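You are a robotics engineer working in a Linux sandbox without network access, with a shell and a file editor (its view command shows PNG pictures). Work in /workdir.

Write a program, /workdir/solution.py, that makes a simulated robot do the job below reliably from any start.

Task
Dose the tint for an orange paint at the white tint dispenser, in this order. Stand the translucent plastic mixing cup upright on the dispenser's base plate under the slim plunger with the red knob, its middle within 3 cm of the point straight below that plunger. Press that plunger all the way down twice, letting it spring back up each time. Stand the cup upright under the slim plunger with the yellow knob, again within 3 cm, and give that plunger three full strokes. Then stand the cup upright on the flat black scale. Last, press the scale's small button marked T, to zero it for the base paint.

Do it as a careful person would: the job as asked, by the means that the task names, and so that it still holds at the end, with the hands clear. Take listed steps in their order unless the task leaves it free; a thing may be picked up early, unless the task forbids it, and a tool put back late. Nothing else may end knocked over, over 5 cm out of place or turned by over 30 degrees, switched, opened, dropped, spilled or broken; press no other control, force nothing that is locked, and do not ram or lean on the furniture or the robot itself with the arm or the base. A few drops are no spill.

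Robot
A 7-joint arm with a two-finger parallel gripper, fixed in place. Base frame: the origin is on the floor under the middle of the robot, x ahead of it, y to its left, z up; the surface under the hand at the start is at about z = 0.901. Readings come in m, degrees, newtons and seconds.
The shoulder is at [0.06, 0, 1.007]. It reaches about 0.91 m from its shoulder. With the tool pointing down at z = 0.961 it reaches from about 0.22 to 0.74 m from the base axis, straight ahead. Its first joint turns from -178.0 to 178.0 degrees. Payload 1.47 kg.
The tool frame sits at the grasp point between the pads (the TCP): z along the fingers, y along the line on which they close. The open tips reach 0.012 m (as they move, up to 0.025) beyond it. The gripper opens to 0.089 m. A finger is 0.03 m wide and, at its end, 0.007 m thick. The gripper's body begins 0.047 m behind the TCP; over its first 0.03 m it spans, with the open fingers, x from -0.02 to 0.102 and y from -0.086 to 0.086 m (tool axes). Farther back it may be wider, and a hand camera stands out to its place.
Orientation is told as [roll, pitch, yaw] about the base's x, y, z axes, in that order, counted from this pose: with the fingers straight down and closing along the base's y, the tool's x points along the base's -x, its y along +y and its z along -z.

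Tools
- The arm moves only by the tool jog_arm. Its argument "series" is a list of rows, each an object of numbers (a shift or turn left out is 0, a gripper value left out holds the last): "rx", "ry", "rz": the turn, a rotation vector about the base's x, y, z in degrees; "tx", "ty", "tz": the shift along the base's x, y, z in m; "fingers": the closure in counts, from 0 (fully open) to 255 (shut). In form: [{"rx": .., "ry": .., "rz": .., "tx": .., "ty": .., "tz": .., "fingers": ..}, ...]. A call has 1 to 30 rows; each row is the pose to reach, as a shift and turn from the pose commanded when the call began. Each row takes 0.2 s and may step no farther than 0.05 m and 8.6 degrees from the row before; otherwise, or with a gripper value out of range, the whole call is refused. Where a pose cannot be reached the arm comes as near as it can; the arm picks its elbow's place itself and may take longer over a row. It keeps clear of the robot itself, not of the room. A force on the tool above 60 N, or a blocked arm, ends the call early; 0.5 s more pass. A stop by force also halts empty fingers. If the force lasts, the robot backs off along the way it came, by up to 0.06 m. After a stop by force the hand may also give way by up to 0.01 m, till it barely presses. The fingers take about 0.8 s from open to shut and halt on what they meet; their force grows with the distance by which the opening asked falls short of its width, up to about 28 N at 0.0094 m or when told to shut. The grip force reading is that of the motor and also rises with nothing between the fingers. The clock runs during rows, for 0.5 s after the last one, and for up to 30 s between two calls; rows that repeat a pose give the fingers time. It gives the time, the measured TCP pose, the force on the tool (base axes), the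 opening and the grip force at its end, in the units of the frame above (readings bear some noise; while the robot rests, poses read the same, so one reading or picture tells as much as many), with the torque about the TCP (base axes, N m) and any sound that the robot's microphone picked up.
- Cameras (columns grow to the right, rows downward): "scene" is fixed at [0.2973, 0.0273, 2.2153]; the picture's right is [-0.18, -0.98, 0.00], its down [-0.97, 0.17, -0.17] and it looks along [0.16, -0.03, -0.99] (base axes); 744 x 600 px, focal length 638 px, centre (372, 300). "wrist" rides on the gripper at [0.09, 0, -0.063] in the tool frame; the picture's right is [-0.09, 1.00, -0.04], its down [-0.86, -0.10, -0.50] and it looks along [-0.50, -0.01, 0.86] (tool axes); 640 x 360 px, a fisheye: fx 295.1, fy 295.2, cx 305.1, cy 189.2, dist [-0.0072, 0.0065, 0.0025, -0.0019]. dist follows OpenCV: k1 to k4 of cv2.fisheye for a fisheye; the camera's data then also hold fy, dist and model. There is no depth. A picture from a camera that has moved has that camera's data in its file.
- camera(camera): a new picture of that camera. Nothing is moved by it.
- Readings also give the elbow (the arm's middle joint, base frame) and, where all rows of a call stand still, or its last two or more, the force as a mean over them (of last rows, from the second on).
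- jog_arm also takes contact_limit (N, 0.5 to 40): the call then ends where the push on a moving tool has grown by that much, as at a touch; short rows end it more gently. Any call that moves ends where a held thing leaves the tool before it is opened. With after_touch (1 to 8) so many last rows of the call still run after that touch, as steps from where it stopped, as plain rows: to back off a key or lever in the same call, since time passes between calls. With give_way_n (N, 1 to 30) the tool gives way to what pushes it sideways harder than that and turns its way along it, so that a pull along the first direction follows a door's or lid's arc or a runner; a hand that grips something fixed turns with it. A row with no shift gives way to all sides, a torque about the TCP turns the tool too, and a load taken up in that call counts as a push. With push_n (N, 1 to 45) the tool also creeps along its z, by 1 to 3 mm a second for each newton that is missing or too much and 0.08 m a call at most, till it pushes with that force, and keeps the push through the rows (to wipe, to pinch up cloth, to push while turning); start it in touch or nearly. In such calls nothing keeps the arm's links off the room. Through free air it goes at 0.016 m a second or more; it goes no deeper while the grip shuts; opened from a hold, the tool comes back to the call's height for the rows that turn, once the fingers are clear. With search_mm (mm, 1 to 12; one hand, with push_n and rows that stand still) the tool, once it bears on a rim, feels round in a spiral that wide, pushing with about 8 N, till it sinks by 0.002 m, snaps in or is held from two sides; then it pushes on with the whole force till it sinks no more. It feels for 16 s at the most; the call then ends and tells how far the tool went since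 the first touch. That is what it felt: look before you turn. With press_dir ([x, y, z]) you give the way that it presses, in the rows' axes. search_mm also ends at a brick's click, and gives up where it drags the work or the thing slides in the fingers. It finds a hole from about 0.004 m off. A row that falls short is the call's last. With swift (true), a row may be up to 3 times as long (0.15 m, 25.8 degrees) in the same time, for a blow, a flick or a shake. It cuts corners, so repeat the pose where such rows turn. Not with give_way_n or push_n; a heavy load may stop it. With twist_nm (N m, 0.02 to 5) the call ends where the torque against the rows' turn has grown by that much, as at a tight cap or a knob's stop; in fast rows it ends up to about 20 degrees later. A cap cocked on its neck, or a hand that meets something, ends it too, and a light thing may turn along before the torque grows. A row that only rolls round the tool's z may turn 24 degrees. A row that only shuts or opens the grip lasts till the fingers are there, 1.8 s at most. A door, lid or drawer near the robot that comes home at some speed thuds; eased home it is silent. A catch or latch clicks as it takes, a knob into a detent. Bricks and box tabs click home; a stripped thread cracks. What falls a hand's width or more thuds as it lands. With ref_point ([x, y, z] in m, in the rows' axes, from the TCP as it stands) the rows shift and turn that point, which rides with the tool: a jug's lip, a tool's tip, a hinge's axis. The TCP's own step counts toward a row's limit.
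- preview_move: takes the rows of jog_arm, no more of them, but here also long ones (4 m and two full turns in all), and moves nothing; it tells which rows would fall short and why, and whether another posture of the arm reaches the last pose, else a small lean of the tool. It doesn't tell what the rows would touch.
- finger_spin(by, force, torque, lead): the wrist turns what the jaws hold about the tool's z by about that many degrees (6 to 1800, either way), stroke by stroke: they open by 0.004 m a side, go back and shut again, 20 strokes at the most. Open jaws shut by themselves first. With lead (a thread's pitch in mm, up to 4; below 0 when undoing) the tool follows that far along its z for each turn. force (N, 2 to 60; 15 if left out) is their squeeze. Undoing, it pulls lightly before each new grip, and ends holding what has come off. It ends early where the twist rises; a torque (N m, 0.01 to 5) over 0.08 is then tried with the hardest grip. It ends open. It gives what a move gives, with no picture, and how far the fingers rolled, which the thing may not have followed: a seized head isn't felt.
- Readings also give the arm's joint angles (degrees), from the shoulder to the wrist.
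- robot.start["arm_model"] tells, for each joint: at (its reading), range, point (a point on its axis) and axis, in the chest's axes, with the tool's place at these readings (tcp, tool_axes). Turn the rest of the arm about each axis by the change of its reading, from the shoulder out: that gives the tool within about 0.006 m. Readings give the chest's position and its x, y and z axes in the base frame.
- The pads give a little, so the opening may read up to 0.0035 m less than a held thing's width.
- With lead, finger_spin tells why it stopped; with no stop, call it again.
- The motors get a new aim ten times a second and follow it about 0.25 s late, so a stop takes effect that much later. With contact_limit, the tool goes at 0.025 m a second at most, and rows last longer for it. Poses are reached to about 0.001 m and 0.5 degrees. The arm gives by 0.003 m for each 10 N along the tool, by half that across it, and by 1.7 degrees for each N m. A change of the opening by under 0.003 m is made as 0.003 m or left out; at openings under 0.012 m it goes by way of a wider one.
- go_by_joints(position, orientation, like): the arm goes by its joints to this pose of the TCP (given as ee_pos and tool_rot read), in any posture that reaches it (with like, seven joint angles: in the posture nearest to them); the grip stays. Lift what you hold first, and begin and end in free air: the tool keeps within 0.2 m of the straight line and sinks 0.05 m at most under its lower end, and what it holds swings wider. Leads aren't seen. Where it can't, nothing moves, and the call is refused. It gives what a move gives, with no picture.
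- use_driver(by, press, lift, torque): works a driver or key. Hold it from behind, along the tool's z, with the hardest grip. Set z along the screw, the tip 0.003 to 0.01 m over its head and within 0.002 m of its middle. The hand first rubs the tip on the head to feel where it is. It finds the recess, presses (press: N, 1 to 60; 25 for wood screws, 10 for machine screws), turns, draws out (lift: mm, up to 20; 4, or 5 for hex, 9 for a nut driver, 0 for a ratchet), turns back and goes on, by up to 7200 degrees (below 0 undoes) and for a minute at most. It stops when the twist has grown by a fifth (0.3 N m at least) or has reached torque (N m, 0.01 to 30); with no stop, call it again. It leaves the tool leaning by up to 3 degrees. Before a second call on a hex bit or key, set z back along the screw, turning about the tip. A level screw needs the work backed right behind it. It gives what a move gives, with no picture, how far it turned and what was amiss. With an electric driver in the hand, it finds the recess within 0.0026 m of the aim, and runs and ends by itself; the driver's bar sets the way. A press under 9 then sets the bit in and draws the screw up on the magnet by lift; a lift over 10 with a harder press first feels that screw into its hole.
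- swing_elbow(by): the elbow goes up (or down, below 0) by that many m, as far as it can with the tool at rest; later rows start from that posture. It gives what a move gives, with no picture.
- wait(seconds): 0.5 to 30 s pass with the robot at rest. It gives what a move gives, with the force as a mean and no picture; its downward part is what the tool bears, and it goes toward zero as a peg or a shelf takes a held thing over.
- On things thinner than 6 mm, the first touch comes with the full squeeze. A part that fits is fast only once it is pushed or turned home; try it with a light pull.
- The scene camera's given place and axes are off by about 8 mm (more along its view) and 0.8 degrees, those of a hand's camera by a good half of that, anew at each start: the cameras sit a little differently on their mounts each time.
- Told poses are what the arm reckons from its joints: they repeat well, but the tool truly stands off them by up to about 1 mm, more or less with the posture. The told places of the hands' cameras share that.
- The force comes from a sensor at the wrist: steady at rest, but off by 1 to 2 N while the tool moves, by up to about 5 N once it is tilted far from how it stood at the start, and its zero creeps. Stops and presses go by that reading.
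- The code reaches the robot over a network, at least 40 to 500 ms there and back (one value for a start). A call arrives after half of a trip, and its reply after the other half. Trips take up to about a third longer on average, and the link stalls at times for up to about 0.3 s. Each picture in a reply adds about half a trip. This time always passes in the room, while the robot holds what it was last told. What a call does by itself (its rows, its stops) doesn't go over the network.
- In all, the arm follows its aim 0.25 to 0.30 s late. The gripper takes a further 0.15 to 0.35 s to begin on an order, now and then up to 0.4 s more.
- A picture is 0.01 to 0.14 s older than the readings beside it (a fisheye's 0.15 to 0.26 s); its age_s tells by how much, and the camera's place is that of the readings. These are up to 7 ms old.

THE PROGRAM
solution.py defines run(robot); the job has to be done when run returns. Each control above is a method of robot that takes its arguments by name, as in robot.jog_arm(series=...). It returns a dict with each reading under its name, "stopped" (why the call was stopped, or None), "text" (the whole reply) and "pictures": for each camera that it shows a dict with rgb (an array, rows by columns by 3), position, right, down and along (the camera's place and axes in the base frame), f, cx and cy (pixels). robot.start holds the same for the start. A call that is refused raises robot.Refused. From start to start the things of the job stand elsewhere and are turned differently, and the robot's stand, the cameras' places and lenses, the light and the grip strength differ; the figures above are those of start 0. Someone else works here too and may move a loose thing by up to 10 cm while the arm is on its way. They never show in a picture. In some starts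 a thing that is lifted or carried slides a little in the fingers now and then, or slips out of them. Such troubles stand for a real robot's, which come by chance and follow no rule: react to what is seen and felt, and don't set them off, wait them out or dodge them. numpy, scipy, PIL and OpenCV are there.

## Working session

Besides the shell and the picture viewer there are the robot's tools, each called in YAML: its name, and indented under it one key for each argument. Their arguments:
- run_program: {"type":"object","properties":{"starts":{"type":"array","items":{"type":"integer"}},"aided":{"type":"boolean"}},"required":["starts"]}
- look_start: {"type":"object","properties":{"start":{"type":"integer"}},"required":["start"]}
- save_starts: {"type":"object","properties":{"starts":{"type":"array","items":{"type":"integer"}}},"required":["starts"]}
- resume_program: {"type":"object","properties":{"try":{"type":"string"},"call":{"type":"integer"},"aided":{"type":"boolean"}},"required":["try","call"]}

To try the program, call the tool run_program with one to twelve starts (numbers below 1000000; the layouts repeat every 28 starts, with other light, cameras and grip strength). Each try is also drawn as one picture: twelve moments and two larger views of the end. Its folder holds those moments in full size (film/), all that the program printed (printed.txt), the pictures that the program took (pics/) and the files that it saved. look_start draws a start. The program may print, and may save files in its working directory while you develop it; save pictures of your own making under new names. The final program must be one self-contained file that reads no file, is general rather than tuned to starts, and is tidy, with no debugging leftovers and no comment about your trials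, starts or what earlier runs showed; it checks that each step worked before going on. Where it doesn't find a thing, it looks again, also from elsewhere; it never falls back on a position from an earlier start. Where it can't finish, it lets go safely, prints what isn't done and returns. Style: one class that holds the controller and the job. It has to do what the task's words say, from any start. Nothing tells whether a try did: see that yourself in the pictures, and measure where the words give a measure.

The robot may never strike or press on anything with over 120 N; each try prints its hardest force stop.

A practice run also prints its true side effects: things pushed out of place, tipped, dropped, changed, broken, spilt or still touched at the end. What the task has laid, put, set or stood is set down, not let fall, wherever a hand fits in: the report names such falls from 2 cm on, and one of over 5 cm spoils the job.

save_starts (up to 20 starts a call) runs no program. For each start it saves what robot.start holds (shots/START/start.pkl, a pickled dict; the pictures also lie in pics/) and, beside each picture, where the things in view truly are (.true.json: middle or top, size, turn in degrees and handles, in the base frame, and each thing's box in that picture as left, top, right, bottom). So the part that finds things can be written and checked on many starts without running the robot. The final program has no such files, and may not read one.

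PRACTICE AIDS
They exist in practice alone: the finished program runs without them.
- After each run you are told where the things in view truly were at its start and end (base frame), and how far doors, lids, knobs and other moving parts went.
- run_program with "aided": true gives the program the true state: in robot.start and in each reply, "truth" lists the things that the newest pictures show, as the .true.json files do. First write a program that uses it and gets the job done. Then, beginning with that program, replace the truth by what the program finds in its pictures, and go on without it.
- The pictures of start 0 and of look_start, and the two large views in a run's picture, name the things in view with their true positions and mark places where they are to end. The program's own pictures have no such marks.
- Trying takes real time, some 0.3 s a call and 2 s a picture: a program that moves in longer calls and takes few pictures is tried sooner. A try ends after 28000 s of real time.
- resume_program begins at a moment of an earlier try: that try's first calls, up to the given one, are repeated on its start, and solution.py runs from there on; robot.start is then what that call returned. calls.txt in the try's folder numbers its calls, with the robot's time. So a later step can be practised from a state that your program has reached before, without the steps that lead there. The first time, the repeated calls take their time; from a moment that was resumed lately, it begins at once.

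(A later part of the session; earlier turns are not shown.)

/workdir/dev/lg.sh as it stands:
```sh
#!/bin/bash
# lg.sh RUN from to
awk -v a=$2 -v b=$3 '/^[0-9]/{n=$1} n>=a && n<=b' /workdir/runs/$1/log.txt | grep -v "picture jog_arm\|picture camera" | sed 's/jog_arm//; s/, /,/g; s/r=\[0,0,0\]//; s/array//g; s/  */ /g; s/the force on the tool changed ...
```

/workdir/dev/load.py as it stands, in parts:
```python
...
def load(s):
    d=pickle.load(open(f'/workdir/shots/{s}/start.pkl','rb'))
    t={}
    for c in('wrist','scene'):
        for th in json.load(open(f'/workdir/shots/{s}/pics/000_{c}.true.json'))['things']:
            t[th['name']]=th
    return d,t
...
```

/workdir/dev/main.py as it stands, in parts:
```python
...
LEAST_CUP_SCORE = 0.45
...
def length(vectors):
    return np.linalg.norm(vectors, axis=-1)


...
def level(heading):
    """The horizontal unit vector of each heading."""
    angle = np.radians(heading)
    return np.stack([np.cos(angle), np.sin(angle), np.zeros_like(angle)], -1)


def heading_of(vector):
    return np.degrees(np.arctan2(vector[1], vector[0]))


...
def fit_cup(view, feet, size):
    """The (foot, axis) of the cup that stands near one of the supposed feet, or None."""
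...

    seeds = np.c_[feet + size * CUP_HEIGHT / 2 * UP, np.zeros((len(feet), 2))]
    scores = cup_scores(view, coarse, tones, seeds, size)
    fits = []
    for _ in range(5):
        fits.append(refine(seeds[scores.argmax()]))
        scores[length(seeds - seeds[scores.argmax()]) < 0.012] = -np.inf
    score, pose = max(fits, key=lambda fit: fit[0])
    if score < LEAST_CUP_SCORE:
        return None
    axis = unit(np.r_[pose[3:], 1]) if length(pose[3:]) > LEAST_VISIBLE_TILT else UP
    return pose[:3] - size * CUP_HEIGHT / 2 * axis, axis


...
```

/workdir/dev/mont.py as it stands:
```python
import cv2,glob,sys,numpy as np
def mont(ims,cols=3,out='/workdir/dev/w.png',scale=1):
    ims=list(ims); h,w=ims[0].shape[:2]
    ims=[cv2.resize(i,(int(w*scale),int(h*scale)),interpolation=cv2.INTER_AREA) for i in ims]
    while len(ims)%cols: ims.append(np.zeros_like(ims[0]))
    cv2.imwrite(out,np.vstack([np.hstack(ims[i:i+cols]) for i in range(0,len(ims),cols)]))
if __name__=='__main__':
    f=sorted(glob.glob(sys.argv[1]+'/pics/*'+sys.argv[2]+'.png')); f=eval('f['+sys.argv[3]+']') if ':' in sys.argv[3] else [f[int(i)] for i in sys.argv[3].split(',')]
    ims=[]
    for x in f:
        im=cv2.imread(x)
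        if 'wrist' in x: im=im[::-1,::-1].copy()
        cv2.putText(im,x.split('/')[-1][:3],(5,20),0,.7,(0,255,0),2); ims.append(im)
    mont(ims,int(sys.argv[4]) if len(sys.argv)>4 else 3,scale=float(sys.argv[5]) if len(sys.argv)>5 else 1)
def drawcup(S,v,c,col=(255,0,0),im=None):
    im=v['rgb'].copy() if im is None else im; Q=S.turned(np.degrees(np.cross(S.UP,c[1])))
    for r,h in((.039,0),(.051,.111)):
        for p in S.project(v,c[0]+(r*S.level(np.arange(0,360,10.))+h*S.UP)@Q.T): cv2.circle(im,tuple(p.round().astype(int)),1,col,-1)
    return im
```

```bash
cd /workdir; ls runs/027_start209; cat runs/027_start209/printed.txt; for s in 202 204 207 209 210 211 212 213; do echo == $s; grep "push_home" runs/027_start$s/log.txt | sed 's/.*jog_arm//; s/J=\[[^]]*\]//; s/r=\[0, 0, 0\]//' | cut -c1-130; done
```

```text
calls.txt
film
film.png
log.pkl
log.txt
pics
printed.txt
solution.py
Done: find the dispenser.
Done: find the cup.
The cup stands 5 mm from the point below the red plunger.
The red plunger went down 16.6 mm.
The red plunger went down 16.7 mm.
Done: dose the red tint.
The cup stands 4 mm from the point below the yellow plunger.
The yellow plunger went down 16.8 mm.
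The yellow plunger went down 17.1 mm.
The yellow plunger went down 17.1 mm.
Done: dose the yellow tint.
Done: stand the cup on the scale.
Done: zero the scale.
== 202
  n=3 d=[1, 0, -43]   -> t=270.9 p=[0.2427, 0.279, 0.9622] F=[-0.1, 0.1, 0.0] gap=0.0    
  n=1 d=[-1, 0, 0]   -> t=271.8 p=[0.2426, 0.2789, 0.9624] F=[0.2, 0.1, 0.0] gap=0.0    
  n=4 d=[0, 0, -11]   -> t=273.3 p=[0.2421, 0.2787, 0.9523] F=[0.5, 0.3, 2.1] gap=0.0  click  
  n=1 d=[0, 0, -3]   -> t=274.2 p=[0.2422, 0.2788, 0.952] F=[-0.6, -2.6, 8.0] gap=0.0    
  n=1 d=[0, 0, -3]   -> t=275.1 p=[0.2418, 0.2788, 0.9519] F=[-5.1, -9.1, 18.8] gap=0.0    
  n=3 d=[0, 0, 27]   -> t=276.4 p=[0.242, 0.2782, 0.9724] F=[0.1, 0.0, -0.3] gap=0.0    
== 204
  n=3 d=[2, 1, -43]   -> t=257.2 p=[0.182, 0.3322, 0.9438] F=[0.1, -0.3, -0.1] gap=0.0    
  n=1 d=[-1, 0, 0]   -> t=258.0 p=[0.1807, 0.333, 0.9438] F=[0.6, -0.4, -0.6] gap=0.0    
  n=4 d=[0, 0, -11]   -> t=259.4 p=[0.1811, 0.3329, 0.9364] F=[-0.3, -2.7, 5.2] gap=0.0  click  
  n=1 d=[0, 0, -3]   -> t=260.2 p=[0.1811, 0.3338, 0.9357] F=[-0.4, -3.1, 10.0] gap=0.0    
  n=1 d=[0, 0, -3]   -> t=261.0 p=[0.1812, 0.3346, 0.9357] F=[-0.8, -3.2, 13.3] gap=0.0    
  n=1 d=[0, 0, -3]   -> t=261.9 p=[0.1812, 0.3346, 0.9357] F=[0.1, -4.9, 18.6] gap=0.0    
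  n=4 d=[0, 0, 30]   -> t=263.3 p=[0.1809, 0.3321, 0.9545] F=[0.5, -0.1, -0.3] gap=0.0    
== 207
  n=3 d=[1, 1, -42]   -> t=264.8 p=[0.3065, 0.2684, 0.9592] F=[-0.2, -0.3, 0.2] gap=0.0    
  n=1 d=[0, 0, 1]   -> t=265.7 p=[0.306, 0.2679, 0.9604] F=[-0.2, -0.2, -0.1] gap=0.0    
  n=4 d=[0, 0, -11]   -> t=267.2 p=[0.3056, 0.2684, 0.9514] F=[-0.7, -1.4, 4.6] gap=0.0    
  n=1 d=[0, 0, -3]   -> t=268.1 p=[0.3055, 0.2683, 0.9501] F=[-1.3, -2.9, 8.2] gap=0.0  click  
  n=1 d=[0, 0, -3]   -> t=269.0 p=[0.3055, 0.2684, 0.9499] F=[-1.1, -3.0, 9.1] gap=0.0    
  n=1 d=[0, 0, -3]   -> t=270.1 p=[0.3055, 0.2685, 0.9497] F=[-5.0, -5.8, 18.9] gap=0.0    
  n=1 d=[0, 0, -3]   -> t=271.0 p=[0.3055, 0.2685, 0.9497] F=[-5.9, -8.1, 24.6] gap=0.0    
  n=4 d=[0, 0, 33]   -> t=272.5 p=[0.3055, 0.2684, 0.9707] F=[-0.4, -0.3, 0.0] gap=0.0    
== 209
  n=3 d=[3, 2, -43]   -> t=294.5 p=[0.2017, 0.2943, 0.9462] F=[0.3, 0.2, 0.3] gap=0.0    
  n=1 d=[0, 1, 0]   -> t=295.4 p=[0.2022, 0.2956, 0.9469] F=[0.0, -0.1, 0.2] gap=0.0    
  n=4 d=[0, 0, -11]   -> t=297.0 p=[0.202, 0.2957, 0.9383] F=[0.1, -0.9, 4.4] gap=0.0  click  
  n=1 d=[0, 0, -3]   -> t=297.9 p=[0.2019, 0.2955, 0.937] F=[-0.7, -3.7, 9.2] gap=0.0    
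  n=1 d=[0, 0, -3]   -> t=299.4 p=[0.2021, 0.2965, 0.9386] F=[-0.5, -1.2, 3.9] gap=0.0   stopped in row 1: the force on the tool p
  n=3 d=[0, 0, 27]   -> t=300.7 p=[0.2022, 0.2963, 0.9641] F=[0.3, 0.0, 0.0] gap=0.0    
== 210
  n=3 d=[3, -1, -42]   -> t=329.6 p=[0.3328, 0.2816, 0.9587] F=[-0.2, -0.2, 0.2] gap=0.0    
  n=1 d=[0, 1, 0]   -> t=330.5 p=[0.3325, 0.282, 0.9592] F=[-0.3, 0.4, 0.1] gap=0.0    
  n=4 d=[0, 0, -11]   -> t=332.1 p=[0.333, 0.2821, 0.9503] F=[-1.3, -1.0, 3.4] gap=0.0  click  
  n=1 d=[0, 0, -3]   -> t=333.0 p=[0.333, 0.2821, 0.9499] F=[-2.8, -2.8, 8.8] gap=0.0    
  n=1 d=[0, 0, -3]   -> t=333.9 p=[0.3329, 0.2821, 0.9498] F=[-2.2, -3.0, 8.1] gap=0.0    
  n=1 d=[0, 0, -3]   -> t=334.9 p=[0.3329, 0.2825, 0.9497] F=[-5.4, -6.7, 18.3] gap=0.0    
  n=4 d=[0, 0, 30]   -> t=336.4 p=[0.332, 0.2825, 0.9696] F=[-0.2, -0.2, 0.0] gap=0.0    
== 211
  n=3 d=[0, -1, -42]   -> t=351.1 p=[0.0064, 0.4303, 0.9645] F=[0.1, 0.4, -0.4] gap=0.0    
  n=1 d=[0, 0, 0]   -> t=352.2 p=[0.0065, 0.4304, 0.9648] F=[0.4, 0.6, -0.6] gap=0.0    
  n=4 d=[0, 0, -11]   -> t=353.9 p=[0.0064, 0.43, 0.9547] F=[0.3, -0.5, 1.2] gap=0.0    
  n=1 d=[0, 0, -3]   -> t=355.1 p=[0.0067, 0.43, 0.9533] F=[0.6, -0.3, 3.7] gap=0.0  click  
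  n=1 d=[0, 0, -3]   -> t=356.2 p=[0.0067, 0.43, 0.9532] F=[1.1, -2.8, 8.5] gap=0.0    
  n=1 d=[0, 0, -3]   -> t=357.3 p=[0.0065, 0.4301, 0.9531] F=[0.8, -1.5, 5.7] gap=0.0    
  n=1 d=[0, 0, -3]   -> t=358.4 p=[0.0061, 0.4308, 0.953] F=[1.4, -5.2, 17.3] gap=0.0    
  n=4 d=[0, 0, 33]   -> t=360.1 p=[0.0064, 0.4294, 0.9749] F=[0.1, 0.6, -0.8] gap=0.0    
== 212
  n=3 d=[-1, 1, -43]   -> t=320.5 p=[0.2259, 0.2399, 0.9503] F=[0.1, -0.2, 0.2] gap=0.0    
  n=1 d=[0, 0, 1]   -> t=321.6 p=[0.2257, 0.2401, 0.9508] F=[0.2, 0.0, 0.1] gap=0.0    
  n=4 d=[0, 0, -11]   -> t=323.3 p=[0.2258, 0.2402, 0.9411] F=[-0.2, 0.0, 3.3] gap=0.0  click  
  n=1 d=[0, 0, -3]   -> t=324.4 p=[0.2258, 0.2403, 0.9402] F=[1.3, -1.7, 6.5] gap=0.0    
  n=1 d=[0, 0, -3]   -> t=325.5 p=[0.226, 0.2405, 0.94] F=[-1.7, -3.4, 11.9] gap=0.0    
  n=3 d=[0, 0, 27]   -> t=327.0 p=[0.225, 0.2397, 0.9612] F=[0.2, -0.2, -0.1] gap=0.0    
== 213
  n=3 d=[2, 0, -42]   -> t=379.3 p=[0.1964, 0.2747, 0.9638] F=[0.2, -0.1, 0.4] gap=0.0    
  n=1 d=[0, 0, 0]   -> t=380.4 p=[0.1961, 0.2739, 0.9629] F=[0.3, -0.1, 0.3] gap=0.0    
  n=4 d=[0, 0, -11]   -> t=382.1 p=[0.1961, 0.2742, 0.9542] F=[0.0, -1.9, 4.9] gap=0.0  click  
  n=1 d=[0, 0, -3]   -> t=383.2 p=[0.196, 0.2742, 0.9541] F=[-0.4, -4.0, 10.6] gap=0.0    
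  n=1 d=[0, 0, -3]   -> t=384.4 p=[0.1958, 0.2747, 0.954] F=[-0.9, -5.1, 16.2] gap=0.0    
  n=3 d=[0, 0, 27]   -> t=385.9 p=[0.196, 0.2739, 0.9734] F=[0.4, -0.3, 0.3] gap=0.0    
```

```bash
cd /workdir; for s in 202 204 207 209 210 211 212 213; do echo == $s; grep -c SHORT runs/027_start$s/log.txt; grep -c go_home runs/027_start$s/log.txt;  grep "stopped\|OUTOF" runs/027_start$s/log.txt | grep -v let_go | cut -c1-260; tail -1 runs/027_start$s/calls.txt; cat runs/027_start$s/printed.txt | grep -v "^Done" | tr '\n' '|'; echo; done
```

```text
== 202
0
0
83 dose/pump swing_elbow {'by': 0.15} -> t=99.6 p=[0.4694, 0.4424, 1.3432] F=[-0.7, -0.6, -0.8] gap=0.0 J=[9, 18, 71, 62, -61, 84, -124]   OUTOFREACH
161 dose/pump swing_elbow {'by': 0.15} -> t=194.9 p=[0.5627, 0.3678, 1.3431] F=[-0.7, -0.9, -0.6] gap=0.0 J=[27, 9, 21, 66, -35, 66, -140]   OUTOFREACH
240 289.0 s camera
The cup stands 5 mm from the point below the red plunger.|The red plunger went down 17.0 mm.|The red plunger went down 17.2 mm.|The cup stands 2 mm from the point below the yellow plunger.|The yellow plunger went down 17.1 mm.|The yellow plunger went down 17.1 mm.|The yellow plunger went down 17.0 mm.|
== 204
14
2
83 dose/pump swing_elbow {'by': 0.15} -> t=87.7 p=[0.5311, 0.3538, 1.3269] F=[0.7, -0.2, 1.1] gap=0.0 J=[120, 16, -87, 75, -14, 63, -140]   OUTOFREACH
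164 dose/pump swing_elbow {'by': 0.15} -> t=170.2 p=[0.6098, 0.2644, 1.3264] F=[0.5, -0.2, 1.4] gap=0.0 J=[149, -11, -103, 74, -47, 67, -133]   OUTOFREACH
174 weigh/find_scale/look_at/reachable/go_home jog_arm  n=9 d=[-180, -141, -98] r=[0, 50, 1]  -> t=174.9 p=[0.3445, 0.0473, 1.2402] F=[0.4, 0.0, 0.0] gap=0.0 J=[175, 31, -172, 100, 4, 106, -175]   OUTOFREACH
257 274.1 s camera
The cup stands 4 mm from the point below the red plunger.|The red plunger went down 16.3 mm.|The red plunger went down 16.4 mm.|The cup stands 8 mm from the point below the yellow plunger.|The yellow plunger went down 16.3 mm.|The yellow plunger went down 16.3 mm.|The yellow plunger went down 16.2 mm.|
== 207
0
0
93 dose/pump swing_elbow {'by': 0.15} -> t=106.5 p=[0.597, 0.1891, 1.3423] F=[-0.4, -0.1, 0.2] gap=0.0 J=[138, -13, -90, 72, -56, 82, -122]   OUTOFREACH
161 dose/pump swing_elbow {'by': 0.15} -> t=189.7 p=[0.6195, 0.0659, 1.3397] F=[-0.5, -0.6, 0.1] gap=0.0 J=[101, -3, -78, 76, -42, 73, -127]   OUTOFREACH
242 284.4 s camera
The cup stands 4 mm from the point below the red plunger.|The red plunger went down 17.5 mm.|The red plunger went down 17.3 mm.|The cup stands 4 mm from the point below the yellow plunger.|The yellow plunger went down 15.1 mm.|The yellow plunger went down 15.0 mm.|The yellow plunger went down 15.1 mm.|
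== 209
0
0
88 dose/pump swing_elbow {'by': 0.15} -> t=105.2 p=[0.4777, 0.353, 1.3275] F=[0.4, 0.3, -0.3] gap=0.0 J=[130, -13, -62, 81, -56, 79, -120]   OUTOFREACH
169 dose/pump swing_elbow {'by': 0.15} -> t=209.5 p=[0.5569, 0.2631, 1.328] F=[0.0, 0.2, 0.6] gap=0.0 J=[118, -16, -63, 83, -55, 73, -126]   OUTOFREACH
232 tare/press_button/push_home jog_arm  n=1 d=[0, 0, -3] r=[0, 0, 0]  -> t=299.4 p=[0.2021, 0.2965, 0.9386] F=[-0.5, -1.2, 3.9] gap=0.0 J=[113, -44, -40, 152, -41, 62, -110]  stopped in row 1: the force on the tool passed its limit at 60 N (the readings are f
248 314.1 s camera
The cup stands 5 mm from the point below the red plunger.|The red plunger went down 16.6 mm.|The red plunger went down 16.7 mm.|The cup stands 4 mm from the point below the yellow plunger.|The yellow plunger went down 16.8 mm.|The yellow plunger went down 17.1 mm.|The yellow plunger went down 17.1 mm.|
== 210
0
0
120 dose/pump swing_elbow {'by': 0.15} -> t=145.2 p=[0.5852, 0.0844, 1.3421] F=[-0.2, -0.5, -0.2] gap=0.0 J=[-47, -15, 56, 83, -19, 66, -138]   OUTOFREACH
198 dose/pump swing_elbow {'by': 0.15} -> t=241.7 p=[0.5844, -0.0376, 1.3406] F=[-0.1, -0.5, 0.0] gap=0.0 J=[-48, -13, 47, 85, -24, 66, -135]   OUTOFREACH
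281 350.6 s camera
The cup stands 2 mm from the point below the red plunger.|The red plunger went down 17.3 mm.|The red plunger went down 17.2 mm.|The cup stands 4 mm from the point below the yellow plunger.|The yellow plunger went down 15.5 mm.|The yellow plunger went down 15.6 mm.|The yellow plunger went down 15.6 mm.|
== 211
0
0
89 dose/pump swing_elbow {'by': 0.15} -> t=123.2 p=[0.3641, 0.4646, 1.345] F=[0.3, 0.2, -1.0] gap=0.0 J=[-12, -9, 72, 77, -26, 68, -135]   OUTOFREACH
176 dose/pump swing_elbow {'by': 0.15} -> t=246.8 p=[0.4563, 0.3835, 1.3434] F=[0.2, 0.1, -0.7] gap=0.0 J=[-18, -9, 66, 79, -26, 68, -135]   OUTOFREACH
260 377.3 s camera
The cup stands 3 mm from the point below the red plunger.|The red plunger went down 17.7 mm.|The red plunger went down 17.8 mm.|The cup stands 7 mm from the point below the yellow plunger.|The yellow plunger went down 15.9 mm.|The yellow plunger went down 15.9 mm.|The yellow plunger went down 15.8 mm.|
== 212
0
0
87 dose/pump swing_elbow {'by': 0.15} -> t=125.4 p=[0.501, 0.3476, 1.3316] F=[-0.3, 0.2, 0.2] gap=0.0 J=[144, -14, -76, 77, -58, 81, -120]   OUTOFREACH
161 dose/pump swing_elbow {'by': 0.15} -> t=232.7 p=[0.5783, 0.2547, 1.3317] F=[0.4, -0.1, 0.2] gap=0.0 J=[122, -11, -75, 79, -48, 70, -130]   OUTOFREACH
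240 342.3 s camera
The cup stands 7 mm from the point below the red plunger.|The red plunger went down 17.4 mm.|The red plunger went down 17.4 mm.|The cup stands 5 mm from the point below the yellow plunger.|The yellow plunger went down 17.0 mm.|The yellow plunger went down 16.9 mm.|The yellow plunger went down 17.1 mm.|
== 213
0
0
140 dose/pump swing_elbow {'by': 0.15} -> t=180.2 p=[0.4685, 0.3707, 1.3458] F=[0.3, -0.2, -0.2] gap=0.0 J=[145, -13, -73, 76, -56, 82, -122]   OUTOFREACH
220 dose/pump swing_elbow {'by': 0.15} -> t=290.4 p=[0.5493, 0.2802, 1.3454] F=[0.2, -0.4, 0.1] gap=0.0 J=[113, -7, -65, 77, -43, 71, -131]   OUTOFREACH
299 402.3 s camera
The cup stands 7 mm from the point below the red plunger.|The red plunger went down 16.9 mm.|The red plunger went down 17.0 mm.|The cup stands 2 mm from the point below the yellow plunger.|The yellow plunger went down 16.3 mm.|The yellow plunger went down 16.5 mm.|The yellow plunger went down 16.4 mm.|
```

```bash
cd /workdir; dev/lg.sh 027_start204 160 185 250; python3 - <<'E'
import pickle
d=pickle.load(open('runs/027_start204/log.pkl','rb'))
for n,st,name,k,rep in d['rec']:
    if n in (166,173,174,175,176): print(n,name,rep['text'][:700]);print()
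E
```

```text
160 dose/pump n=1 d=[0,0,0] -> p=[0.6107,0.2642,1.3097] F=[0.2,-0.2,1.0] gap=0.0 J=[148,-34,-74,76,-79,85,-123] 
 knob_near -> [0.6191 0.2647 1.2699]
163 dose/pump n=1 d=[0,0,17] -> p=[0.6099,0.2647,1.3262] F=[0.9,-0.2,1.1] gap=0.0 J=[151,-33,-76,71,-78,86,-125] 
164 dose/pump swing_elbow {'by': 0.15} -> p=[0.6098,0.2644,1.3264] F=[0.5,-0.2,1.4] gap=0.0 J=[149,-11,-103,74,-47,67,-133] OUTOFREACH
165 dose/pump n=5 d=[-105,-92,0] -> p=[0.505,0.1725,1.3267] F=[0.7,-0.3,0.9] gap=0.0 J=[155,33,-145,103,9,55,-167] 
166 weigh/find_scale/look_at/reachable/reaches preview_move n=1 d=[-333,162,-124] r=[-9,39,26] SHORT
167 weigh/find_scale/look_at/reachable/reaches preview_move n=1 d=[-331,158,-124] r=[-10,39,29] SHORT
168 weigh/find_scale/look_at/reachable/reaches preview_move n=1 d=[-335,167,-124] r=[-8,40,23] SHORT
169 weigh/find_scale/look_at/reachable/reaches preview_move n=1 d=[-329,154,-124] r=[-11,39,32] SHORT
170 weigh/find_scale/look_at/reachable/reaches preview_move n=1 d=[-337,172,-124] r=[-7,40,20] SHORT
171 weigh/find_scale/look_at/reachable/reaches preview_move n=1 d=[-326,149,-124] r=[-12,39,35] SHORT
172 weigh/find_scale/look_at/reachable/reaches preview_move n=1 d=[-338,176,-124] r=[-6,40,17] SHORT
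173 weigh/find_scale/look_at/reachable/reaches preview_move n=1 d=[-323,145,-124] r=[-13,39,37] SHORT
174 weigh/find_scale/look_at/reachable/go_home n=9 d=[-180,-141,-98] r=[0,50,1] -> p=[0.3445,0.0473,1.2402] F=[0.4,0.0,0.0] gap=0.0 J=[175,31,-172,100,4,106,-175] OUTOFREACH
175 weigh/find_scale/look_at/reachable/go_home go_by_joints {'position': [0.3253,0.0312,1.2289],'orientation': [0.0,0.1,-0.1],'like': [60.3,-38.0,-26.3,99.6,-17.4,114.5,-148.3]} -> p=[0.3253,0.0312,1.229] F=[0.1,-0.2,0.1] gap=0.0 J=[60,-38,-26,100,-1
176 weigh/find_scale/look_at/reachable/reaches preview_move n=1 d=[-153,304,-26] r=[2,-10,26] 
177 weigh/find_scale/look_at n=12 d=[-153,304,-26] r=[2,-10,26] 0 -> p=[0.1717,0.3352,1.2026] F=[0.8,-0.2,0.2] gap=0.0887 J=[71,-24,4,104,-6,94,-132] 
 scale_panel -> (([0.1368,0.3675,0.9096]),([0.1711,0.3246,0.9096]))
180 weigh/find_cup/look_at/reachable/reaches preview_move n=1 d=[286,-130,-86] r=[1,-12,-37] 
181 weigh/find_cup/look_at n=11 d=[286,-130,-86] r=[1,-12,-37] 0 -> p=[0.4582,0.2045,1.1168] F=[0.3,-0.3,0.4] gap=0.0887 J=[51,-19,-14,117,-22,68,-126] 
 fit_cup -> (([0.6126,0.2591,0.9033]),([0.,0.,1.])) mid [0.6126 0.2591 0.9583] TRUE [0.618,0.261,0.958] tilt 0
184 weigh/move_cup/plan_pinch/reachable/reaches preview_move n=2 d=[148,11,-113] r=[1,-29,1] 
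185 weigh/move_cup/plan_pinch/reachable/reaches preview_move n=2 d=[-218,190,-109] r=[11,-27,39] 
166 preview_move would fall short: row 1 (row 1: the arm would meet the robot's body; short by 0.153 m and 19.0 degrees; another posture of the arm reaches the last pose)

173 preview_move would fall short: row 1 (row 1: joint 1, 7 at its end (1 is at the shoulder); short by 0.164 m and 25.0 degrees; another posture of the arm reaches the last pose)

174 jog_arm time_s: 174.9
ee_pos: [0.3445, 0.0473, 1.2402]
tool_rot: [-0.2, -5.3, -0.8]
force: [0.4, 0.0, 0.0]
moment: [0.0, 0.06, 0.01]
finger_gap: 0.0
gripper_force: 22.4
joint angles: [175.2, 31.0, -171.7, 99.8, 4.0, 105.5, -175.4]
elbow: [-0.0449, 0.0161, 1.2849]
out of reach, approached as far as the arm can: row 9 (row 9: joint 1, 7 at its end (1 is at the shoulder); short by 0.027 m and 5.0 degrees)
joints allow a turn about the tool's z of: [360.0, 0.0]
chest position: [0.0, 0.0, 1.007]
chest axes: [[1.0, 0.0, 0.0], [0.0, 1.0, 0.0], [0.0, 0.0, 1.0]]

175 go_by_joints time_s: 181.9
ee_pos: [0.3253, 0.0312, 1.229]
tool_rot: [-0.2, 0.1, -0.3]
force: [0.1, -0.2, 0.1]
moment: [0.02, 0.01, 0.01]
finger_gap: 0.0
gripper_force: 22.4
joint angles: [59.6, -37.7, -26.0, 99.5, -17.2, 114.5, -148.5]
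elbow: [0.0081, -0.134, 1.2681]
chest position: [0.0, 0.0, 1.007]
chest axes: [[1.0, 0.0, 0.0], [0.0, 1.0, 0.0], [0.0, 0.0, 1.0]]

176 preview_move every row is in reach
```

```bash
cd /workdir; dev/lg.sh 027_start210 10 100 200 | grep -v preview
```

```text
11 survey/look_at n=9 d=[-154,-80,-162] r=[22,34,31] 0 -> p=[0.2677,0.0682,1.2087] F=[0.2,-0.4,0.2] gap=0.0887 J=[38,-49,-3,117,-13,104,-132] 
 mount_error -> [-0.005 -0.0056 0.0122]
 knob_from_two_views -> [0.5932 0.0824 1.2857]
 knob_from_two_views -> [ 0.5922 -0.0415 1.2824]
15 measure_cup/find_cup/look_at n=4 d=[42,-7,8] r=[1,2,-18] 0 -> p=[0.31,0.0612,1.2166] F=[0.1,-0.3,0.2] gap=0.0887 J=[32,-39,-4,110,-12,104,-120] 
 fit_cup -> (([ 0.4018,-0.0336, 0.9068]),([0.,0.,1.])) mid [ 0.4018 -0.0336 0.9618] TRUE [0.403,-0.036,0.96] tilt 0
19 measure_cup/find_cup/look_at n=4 d=[31,-42,-99] r=[-7,-10,-6] 0 -> p=[0.3402,0.0189,1.1174] F=[-0.1,-0.4,0.1] gap=0.0887 J=[28,-49,-4,136,-23,84,-113] 
 fit_cup -> (([ 0.4025,-0.0353, 0.9053]),([0.,0.,1.])) mid [ 0.4025 -0.0353 0.9603] TRUE [0.403,-0.036,0.96] tilt 0
23 dose/find_cup/look_at n=1 d=[2,-2,-2] 0 -> p=[0.3426,0.0167,1.115] F=[-0.1,-0.7,0.4] gap=0.0887 J=[28,-49,-5,136,-24,84,-113] 
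 fit_cup -> (([ 0.4033,-0.0361, 0.9036]),([0.,0.,1.])) mid [ 0.4033 -0.0361 0.9586] TRUE [0.403,-0.036,0.96] tilt 0
28 dose/move_cup/close_in n=7 d=[-11,-21,-59] r=[-19,-22,-22] 130 -> p=[0.3311,-0.004,1.0563] F=[0.2,-0.5,0.4] gap=0.0435 J=[17,-54,17,156,-38,76,-77] 
 fit_cup -> (([ 0.4044,-0.0386, 0.9043]),([0.,0.,1.])) mid [ 0.4044 -0.0386 0.9593] TRUE [0.403,-0.036,0.96] tilt 0
31 dose/move_cup/close_in n=1 d=[1,-3,0] -> p=[0.3327,-0.0065,1.0561] F=[0.2,-0.1,0.4] gap=0.0435 J=[17,-54,16,156,-38,76,-78] 
32 dose/move_cup/take_hold {'contact_limit': 4} n=3 d=[32,-52,-50] -> p=[0.3642,-0.0585,1.0062] F=[0.2,-0.1,0.4] gap=0.0435 J=[11,-51,7,164,-50,61,-76] 
33 dose/move_cup/take_hold n=8 d=[0,0,0] 245 -> p=[0.3642,-0.0585,1.0063] F=[0.0,0.0,0.5] gap=0.0104 J=[11,-51,7,164,-50,61,-76] 
34 dose/move_cup/take_hold n=1 d=[0,0,0] 255 -> p=[0.3642,-0.0585,1.0063] F=[-0.1,-0.2,0.4] gap=0.0104 J=[11,-51,7,164,-50,61,-76] 
35 dose/move_cup/carry {'contact_limit': 3} n=2 d=[0,0,32] -> p=[0.364,-0.0586,1.0383] F=[-0.1,-0.5,-0.1] gap=0.0104 J=[12,-52,7,160,-48,65,-80] 
 fit_cup -> (([ 0.4049,-0.0412, 0.9377]),([0.,0.,1.])) mid [ 0.4049 -0.0412 0.9927] TRUE [0.406,-0.041,0.992] tilt 0
38 dose/move_cup/carry {'contact_limit': 3} n=5 d=[85,51,-2] r=[0,0,7] -> p=[0.4501,-0.0072,1.0367] F=[0.0,-0.5,0.3] gap=0.0104 J=[10,-32,9,148,-52,56,-75] 
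 fit_cup -> (([0.4898,0.0144,0.9362]),([0.,0.,1.])) mid [0.4898 0.0144 0.9912] TRUE [0.489,0.015,0.991] tilt 0
41 dose/move_cup/carry {'contact_limit': 3} n=5 d=[85,52,0] r=[0,0,7] -> p=[0.5348,0.0451,1.0362] F=[0.1,-0.4,0.2] gap=0.0104 J=[9,-14,12,134,-57,52,-73] 
 fit_cup -> (([0.5701,0.0712,0.9351]),([0.,0.,1.])) mid [0.5701 0.0712 0.9901] TRUE [0.571,0.071,0.99] tilt 1
44 dose/move_cup/carry {'contact_limit': 3} n=2 d=[19,10,1] r=[0,0,1] -> p=[0.5532,0.055,1.0372] F=[-0.1,-0.4,-0.1] gap=0.0104 J=[9,-11,12,130,-58,52,-73] 
 fit_cup -> (([0.5881,0.0822,0.9367]),([0.,0.,1.])) mid [0.5881 0.0822 0.9917] TRUE [0.589,0.082,0.991] tilt 1
47 dose/move_cup/let_go {'contact_limit': 3} n=21 d=[0,0,-60] -> p=[0.5535,0.0548,1.0186] F=[0.0,-0.6,1.2] gap=0.0104 J=[9,-10,12,132,-60,50,-70] stopped in row 9: CONTACT
48 dose/move_cup/let_go n=1 d=[0,0,0] 130 -> p=[0.5536,0.0548,1.0186] F=[0.1,-0.4,0.5] gap=0.0432 J=[9,-10,12,132,-60,50,-70] 
49 dose/move_cup/let_go n=8 d=[-84,79,96] -> p=[0.4689,0.134,1.1146] F=[0.1,-0.5,-0.1] gap=0.0432 J=[17,-21,20,126,-45,70,-78] 
51 dose/find_cup/look_at n=7 d=[-35,-16,32] r=[13,26,22] 0 -> p=[0.4339,0.1184,1.1465] F=[0.0,-0.5,0.0] gap=0.0887 J=[27,-27,1,118,-18,76,-123] 
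 fit_cup -> None TRUE [0.59,0.082,0.972] tilt 0
55 dose/find_cup/look_at n=6 d=[-124,-57,70] r=[6,10,-8] 0 -> p=[0.3096,0.061,1.2164] F=[-0.1,-0.1,-0.1] gap=0.0887 J=[26,-39,-1,110,-10,103,-123] 
 fit_cup -> None TRUE [0.59,0.082,0.972] tilt 0
59 dose/find_cup/look_at n=7 d=[-16,198,0] r=[0,0,38] 0 -> p=[0.2941,0.2599,1.2164] F=[-0.4,-0.3,-0.5] gap=0.0887 J=[40,-24,9,100,-3,97,-134] 
 fit_cup -> None TRUE [0.59,0.082,0.972] tilt 0
63 dose/find_cup/look_at n=13 d=[60,-382,0] r=[0,0,-71] 0 -> p=[0.3537,-0.123,1.2167] F=[-0.1,-0.3,0.0] gap=0.0887 J=[13,-31,-17,104,-18,102,-118] 
 fit_cup -> None TRUE [0.59,0.082,0.972] tilt 0
67 dose/find_cup/look_at n=10 d=[80,277,-77] r=[-15,-8,18] 0 -> p=[0.4336,0.1556,1.1398] F=[0.7,0.3,0.2] gap=0.0887 J=[24,-17,12,110,-23,86,-92] 
 fit_cup -> None TRUE [0.59,0.082,0.972] tilt 0
71 dose/find_cup/look_at n=5 d=[-115,-29,55] r=[6,4,-8] 0 -> p=[0.3192,0.1263,1.1944] F=[-0.2,-0.3,-0.6] gap=0.0887 J=[25,-32,12,110,-14,102,-89] 
 fit_cup -> None TRUE [0.59,0.082,0.972] tilt 0
75 dose/find_cup/look_at n=7 d=[-58,190,0] r=[0,0,38] 0 -> p=[0.2616,0.3159,1.1954] F=[-0.3,-0.5,0.1] gap=0.0887 J=[37,-19,26,99,-12,96,-98] 
 fit_cup -> None TRUE [0.59,0.082,0.972] tilt 0
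79 dose/find_cup/look_at n=14 d=[136,-389,0] r=[0,0,-71] 0 -> p=[0.3974,-0.0736,1.1951] F=[0.2,0.1,0.1] gap=0.0887 J=[9,-22,-5,103,-22,101,-86] 
 fit_cup -> None TRUE [0.59,0.082,0.972] tilt 0
83 dose/find_cup/look_at n=14 d=[36,177,-64] r=[-11,-8,80] 0 -> p=[0.4334,0.1034,1.1303] F=[-0.1,-0.5,0.0] gap=0.0887 J=[34,-38,-6,134,-28,62,-131] 
 fit_cup -> (([0.5914,0.0834,0.9139]),([0.,0.,1.])) mid [0.5914 0.0834 0.9689] TRUE [0.59,0.082,0.972] tilt 0
86 dose/pump n=8 d=[42,-16,212] r=[-6,-17,-15] 255 -> p=[0.4751,0.0874,1.3431] F=[0.3,-0.3,0.1] gap=0.0 J=[25,-24,5,97,-39,78,-124] 
87 dose/pump n=4 d=[110,-1,-6] -> p=[0.5861,0.0867,1.3373] F=[-0.2,-0.6,0.1] gap=0.0 J=[23,-7,1,83,-39,71,-127] 
88 dose/pump/lower_elbow swing_elbow {'by': -0.02} -> p=[0.5857,0.0866,1.3372] F=[-0.3,-0.2,0.1] gap=0.0 J=[-59,-22,60,85,-8,63,-144] 
89 dose/pump/lower_elbow swing_elbow {'by': -0.02} -> p=[0.5855,0.0862,1.3375] F=[-0.4,-0.5,0.3] gap=0.0 J=[-69,-30,61,85,6,63,-152] 
90 dose/pump n=1 d=[0,0,-13] -> p=[0.5851,0.0868,1.3248] F=[-0.2,-0.4,0.3] gap=0.0 J=[-67,-31,61,88,6,61,-152] 
 knob_near -> [0.5927 0.0813 1.2851]
93 dose/pump n=1 d=[0,-2,-1] -> p=[0.5854,0.0851,1.3235] F=[0.0,-0.1,0.1] gap=0.0 J=[-67,-31,60,89,6,61,-152] 
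94 dose/pump/stroke n=5 d=[0,0,-29] -> p=[0.585,0.0857,1.3039] F=[1.0,-0.1,13.8] gap=0.0 J=[-64,-34,58,95,8,56,-152] 
95 dose/pump/stroke n=1 d=[0,0,-4] -> p=[0.5848,0.0859,1.302] F=[2.7,-0.1,16.9] gap=0.0 J=[-64,-35,58,96,8,55,-152] 
96 dose/pump/stroke n=1 d=[0,0,-4] -> p=[0.5846,0.0858,1.3004] F=[2.8,-0.1,19.8] gap=0.0 J=[-64,-35,58,97,8,54,-152] 
97 dose/pump/stroke n=1 d=[0,0,-4] -> p=[0.5847,0.0859,1.2988] F=[3.3,-0.6,22.1] gap=0.0 J=[-63,-35,58,98,8,54,-152] 
98 dose/pump/stroke n=1 d=[0,0,-4] -> p=[0.5844,0.0857,1.2968] F=[4.4,-1.1,25.5] gap=0.0 J=[-63,-35,57,98,8,53,-152] 
99 dose/pump/stroke n=1 d=[0,0,-4] -> p=[0.5843,0.086,1.2949] F=[4.7,-1.3,28.6] gap=0.0 J=[-63,-36,57,99,8,52,-152] 
100 dose/pump/stroke n=1 d=[0,0,-4] -> p=[0.5841,0.0861,1.2948] F=[6.0,-1.5,32.7] gap=0.0 J=[-63,-37,57,100,10,52,-153] 
```

```bash
cd /workdir; cat dev/pv.py; python3 dev/pv.py 027_start210:53,69,85,46 2 1.5
```

```text
import sys,pickle,numpy as np,cv2
sys.path.insert(0,'/workdir/dev')
import main as S
from mont import drawcup
def views(r):
    L=pickle.load(open(f'/workdir/runs/{r}/log.pkl','rb')); V={}
    for n,name,a,k,out,tr in L['calls']:
        if isinstance(a[0],list):
            if name=='knob_from_two_views': V[f'a']=(a[0][0],name,out,a); V['b']=(a[0][1],name,out,a)
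            else: V['m']=(a[0][-1],name,out,a)
        else: V[str(n)]=(a[0],name,out,a)
    return V
if __name__=='__main__':
    ims=[]
    for a in sys.argv[1:-2]:
        r,c=a.split(':'); V=views(r)
        for n in c.split(','):
            v,name,out,_=V[n]; im=v['rgb'].copy()
            if name=='fit_cup' and out is not None:
                foot,ax=out; e1=S.unit(np.cross(ax,[1,0,0])); e2=np.cross(ax,e1); t=np.linspace(0,6.28,30)[:,None]
                for h,rr in((0,.039),(.11,.051)):
                    for p in S.project(v,foot+h*ax+rr*(np.cos(t)*e1+np.sin(t)*e2)): cv2.circle(im,tuple(int(round(q)) for q in p),1,(255,0,0),-1)
            im=im[::-1,::-1,::-1].copy() if v['fisheye'] else im[...,::-1].copy()
            im=cv2.resize(im,(640,360)); cv2.putText(im,f'{r[-4:]}:{n}',(5,25),0,.8,(0,255,0),2); ims.append(im)
    cols=int(sys.argv[-2]); s=float(sys.argv[-1])
    while len(ims)%cols: ims.append(ims[0]*0)
    M=np.vstack([np.hstack(ims[i:i+cols]) for i in range(0,len(ims),cols)])
    cv2.imwrite('/workdir/dev/w.png',cv2.resize(M,None,fx=s,fy=s,interpolation=cv2.INTER_AREA))
```

View /workdir/dev/w.png

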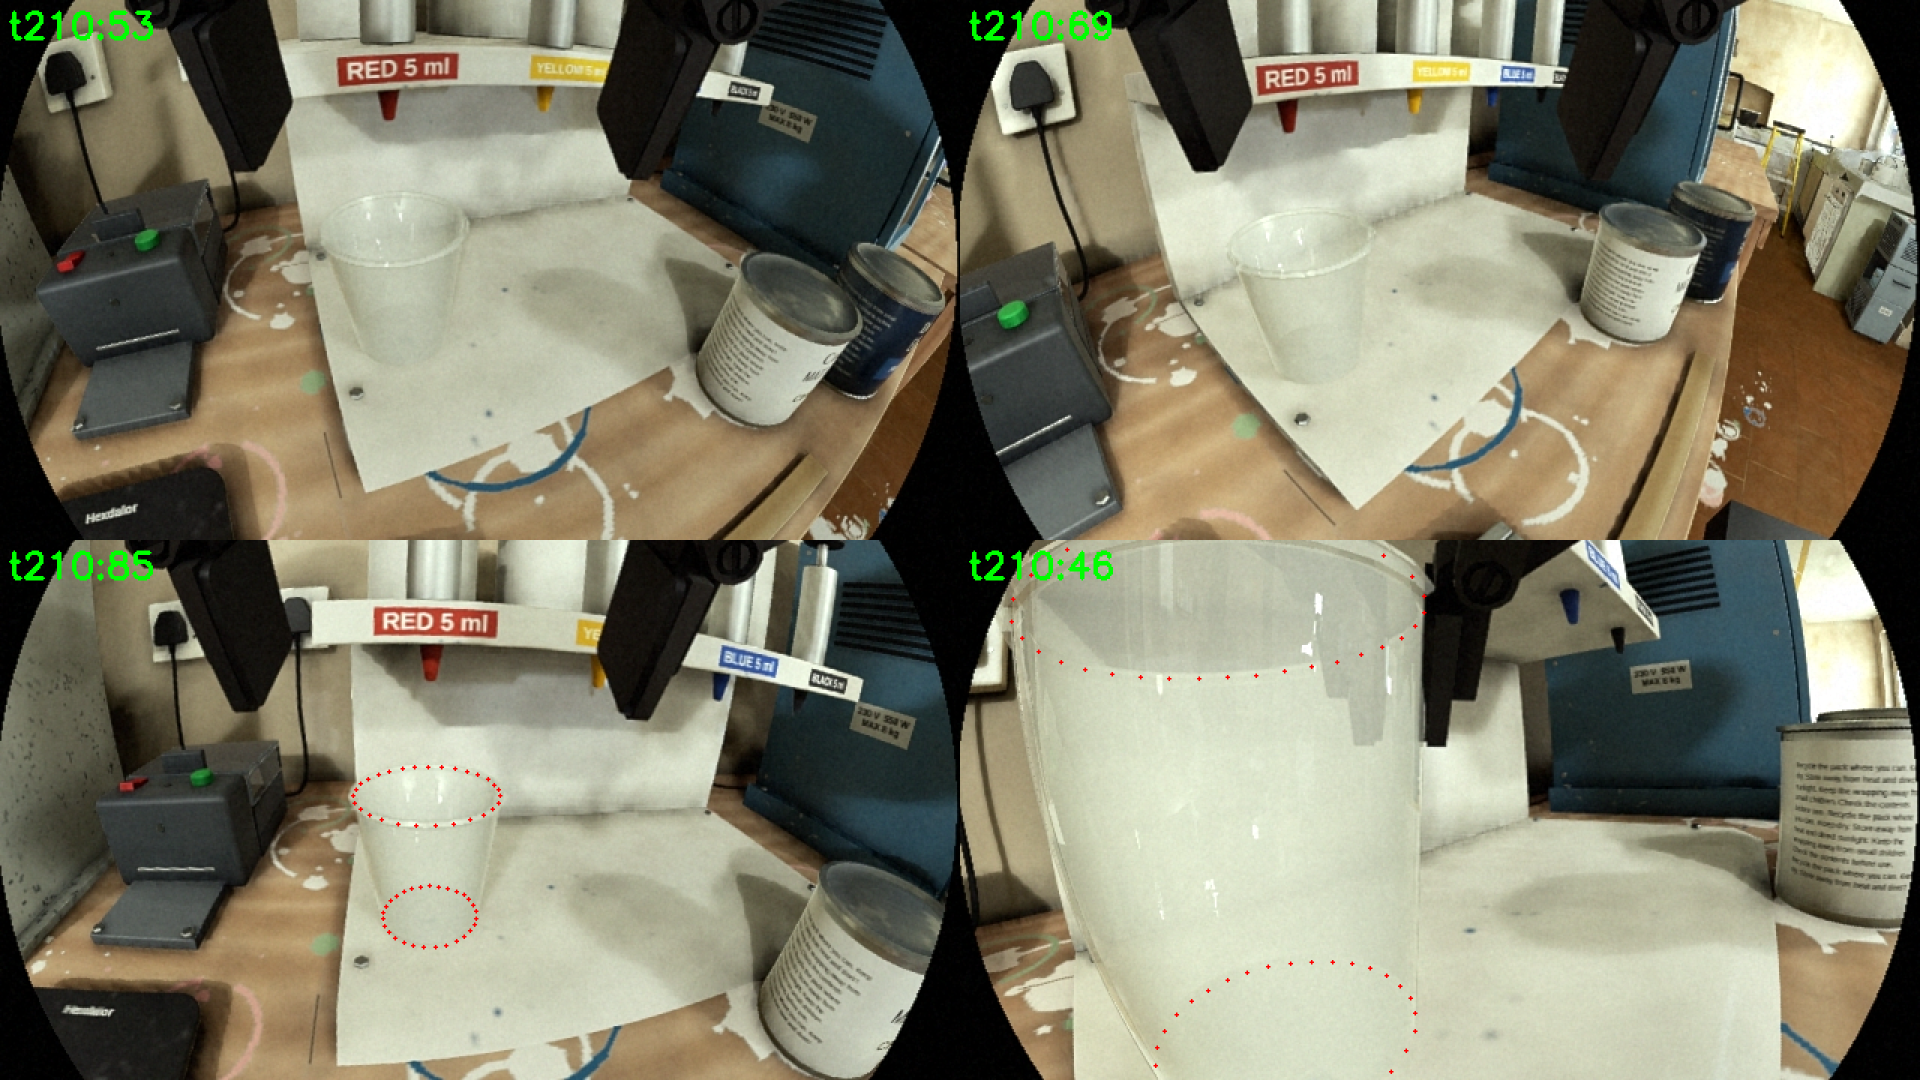

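```bash
cd /workdir; cat dev/cs.py; ls runs; nproc; cat > dev/sc.py <<'E'
import sys,glob,pickle,numpy as np,importlib
sys.path.insert(0,'/workdir/dev')
import main as S
from multiprocessing import Pool
import cv2; cv2.setNumThreads(1)
def true(t):
    if isinstance(t, dict):
        t = [x for v in t.values() for x in (v if isinstance(v, list) else v.get('things', []))]
    for x in t or []:
        if x.get('name') == 'mixing cup': return x
def items(lo):
    for f in sorted(glob.glob('/workdir/runs/*/log.pkl')):
        r=f.split('/')[3]
        if r[:3]<lo: continue
        L=pickle.load(open(f,'rb')); st={n:s for n,s,*_ in L['rec']}
        for n,name,a,k,out,tr in L['calls']:
            if name=='fit_cup' and true(tr) and len(a)==3:
                yield r,n,st[n][-2] if st[n][-2]!='look_at' else 'find_cup',a,true(tr)
if __name__=='__main__':
    D=list(items('022'))
    pickle.dump(D,open('/workdir/dev/cupviews.pkl','wb')); print(len(D))
E
python3 dev/sc.py
```

```text
import pickle,glob,sys,numpy as np,collections
sys.path.insert(0,'/workdir/dev')
import main as S
np.set_printoptions(precision=1,suppress=True,linewidth=200)
E=collections.defaultdict(list)
for f in sorted(glob.glob('/workdir/runs/0*/log.pkl')):
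    if f<'/workdir/runs/'+sys.argv[1]: continue
    L=pickle.load(open(f,'rb')); st={r[0]:r[1] for r in L['rec']}
    for n,name,a,k,out,tr in L['calls']:
        if name=='fit_cup' and tr:
            x=[t for t in tr if t['name']=='mixing cup']
            kind=st[n][1] if st[n][1]!='look_at' else st[n][2]
            if not x or out is None: print(f.split('/')[3],n,kind,'truth' if x else 'absent',out); continue
            c=np.array(x[0]['centre']); e=out[0]+.055*a[2]*out[1]-c; w=S.level(S.heading_of(c-a[0]['eye']))
            if kind=='close_in': kind+=' far' if S.length(c-a[0]['eye'])>.21 else ' near'
            e=1000*np.array([e@w,e@np.cross(S.UP,w),e[2]]); E[kind].append(np.r_[e,x[0]['tilt']])
            if S.length(e)>8 or x[0]['tilt']>3 or out[1][2]<1: print(f.split('/')[3],n,kind,e,'tilt',x[0]['tilt'],np.degrees(out[1][:2]),'size %.3f'%a[2])
for k,v in E.items(): v=np.array(v); print(k,len(v),'mean',v.mean(0),'std',v.std(0),'max',abs(v).max(0))
003_start0
004_start0
005_start0
006_start0
007_start16
007_start3
007_start7
007_start8
008_start7
009_start12
009_start15
009_start16
009_start7
009_start8
010_start8
011_start7
012_start8
013_start104
013_start122
013_start125
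013_start162
013_start186
013_start35
013_start36
013_start59
013_start61
013_start85
014_start196
014_start197
015_start198
015_start199
015_start200
016_start198
016_start199
016_start200
017_start199
018_start199
019_start199
020_start199
021_start199
022_start199
023_start199
024_start201
024_start202
024_start203
024_start204
024_start205
024_start206
024_start207
024_start208
025_start204
026_start198
027_start202
027_start204
027_start207
027_start209
027_start210
027_start211
027_start212
027_start213
2
390
```

```bash
cd /workdir; cat > dev/sc2.py <<'E'
import sys,pickle,numpy as np,importlib,inspect,time
sys.path.insert(0,'/workdir/dev')
import cv2; cv2.setNumThreads(1)
from multiprocessing import Pool
S=importlib.import_module(sys.argv[1])
src=inspect.getsource(S.fit_cup).replace('    if score < LEAST_CUP_SCORE:','    return score,pose,fits\n    if 0:')
exec(src,S.__dict__)
D=pickle.load(open('/workdir/dev/cupviews.pkl','rb'))
def one(i):
    r,n,kind,a,t=D[i]; t0=time.process_time()
    sc,pose,fits=S.fit_cup(*a); c=np.array(t['centre']); w=S.level(S.heading_of(c-a[0]['eye'])); e=pose[:3]-c
    false=max([f[0] for f in fits if S.length(f[1][:3]-c)>.03],default=0)
    return r,n,kind,sc,1000*np.array([e@w,e@np.cross(S.UP,w),e[2]]),false,time.process_time()-t0,S.length(c-a[0]['eye'])
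if __name__=='__main__':
    np.set_printoptions(precision=1,suppress=True,linewidth=200)
    idx=[i for i,d in enumerate(D) if len(sys.argv)<3 or d[2] in sys.argv[2].split(',')]
    with Pool(2) as p: R=p.map(one,idx)
    pickle.dump(R,open(f'/workdir/dev/sc_{sys.argv[1]}.pkl','wb'))
    for x in sorted(R,key=lambda x:x[3])[:32]: print(x[0],x[1],x[2],'%.2f'%x[3],x[4],'false %.2f'%x[5],'dist %.2f'%x[7])
    for k in sorted({x[2] for x in R}):
        v=[x for x in R if x[2]==k]; g=np.array([x[4] for x in v if S.length(x[4])<30])
        print(k,len(v),len(g),'score pct',(100*np.percentile([x[3] for x in v],[5,25,50,75])),'mean',g.mean(0),'std',g.std(0),'max',abs(g).max(0),'false max',100*np.sort([x[5] for x in v])[-5:],'t %.2f'%np.mean([x[6] for x in v]))
E
OMP_NUM_THREADS=1 timeout 570 python3 dev/sc2.py main find_cup,close_in
```

```text
027_start210 81 find_cup 0.15 [ -86.3 -238.3   -3.5] false 0.15 dist 0.32
027_start210 65 find_cup 0.23 [-187.9 -124.6   -4.7] false 0.23 dist 0.41
027_start210 61 find_cup 0.23 [-71.9  16.   -1.8] false 0.23 dist 0.51
027_start210 77 find_cup 0.30 [-259.1 -164.7  -15.4] false 0.30 dist 0.55
027_start210 73 find_cup 0.37 [1.  2.3 0. ] false 0.25 dist 0.42
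027_start210 57 find_cup 0.39 [ 0.4  2.1 -0.8] false 0.00 dist 0.45
027_start210 53 find_cup 0.40 [-0.8  1.5 -0.7] false 0.00 dist 0.32
027_start210 69 find_cup 0.40 [ 6.2  1.7 -3.4] false 0.22 dist 0.32
027_start210 125 find_cup 0.47 [ 5.9  1.7 -3. ] false 0.23 dist 0.31
027_start210 153 find_cup 0.48 [ 7.6  0.4 -2.6] false 0.20 dist 0.32
024_start201 111 find_cup 0.50 [-1.  -0.4  1.4] false 0.20 dist 0.32
024_start206 113 find_cup 0.50 [11.5 -1.1 -2.9] false 0.00 dist 0.33
024_start201 158 find_cup 0.51 [-0.3 -0.2  0.9] false 0.19 dist 0.32
024_start201 85 find_cup 0.51 [ 4.8 -2.  -1.3] false 0.27 dist 0.32
027_start210 207 find_cup 0.52 [ 5.4 -0.2 -3.3] false 0.00 dist 0.31
027_start202 88 find_cup 0.53 [ 6.2 -3.7 -2.7] false 0.36 dist 0.31
024_start206 51 find_cup 0.54 [-3.4 -1.   1.8] false 0.00 dist 0.32
024_start206 163 find_cup 0.54 [ 6.1  0.4 -1.8] false 0.00 dist 0.32
024_start201 51 find_cup 0.55 [ 2.7 -2.1 -1.4] false 0.29 dist 0.32
027_start210 85 find_cup 0.55 [ 1.2  1.5 -2.8] false 0.00 dist 0.30
027_start202 210 find_cup 0.55 [ 10.4  -1.4 -14.5] false 0.24 dist 0.27
027_start211 94 find_cup 0.57 [ 0.5 -2.6  2.1] false 0.29 dist 0.32
027_start202 53 find_cup 0.57 [ 2.9 -3.1 -1.3] false 0.37 dist 0.32
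027_start211 50 find_cup 0.58 [ 2.6 -2.3  0.9] false 0.27 dist 0.33
024_start202 51 find_cup 0.59 [ 2.5 -1.5  0.1] false 0.36 dist 0.31
024_start202 83 find_cup 0.59 [ 1.7 -0.7 -0.7] false 0.36 dist 0.31
024_start202 109 find_cup 0.59 [ 4.8  0.2 -0.4] false 0.27 dist 0.32
024_start206 87 find_cup 0.60 [ 4.4 -1.3 -2.2] false 0.33 dist 0.32
027_start210 17 find_cup 0.62 [-2.5  1.   1.8] false 0.00 dist 0.37
027_start213 145 find_cup 0.62 [ 1.3 -0.8  0.3] false 0.33 dist 0.33
027_start213 269 find_cup 0.62 [  7.    0.8 -14.1] false 0.00 dist 0.28
027_start212 210 find_cup 0.63 [  6.2  -3.2 -14. ] false 0.00 dist 0.28
find_cup 136 132 score pct [40.1 63.7 69.2 75.9] mean [ 1.  -0.9 -0.4] std [3.1 1.6 3.1] max [11.5  7.1 14.5] false max [40.5 40.8 40.9 41.6 42.1] t 0.75
```

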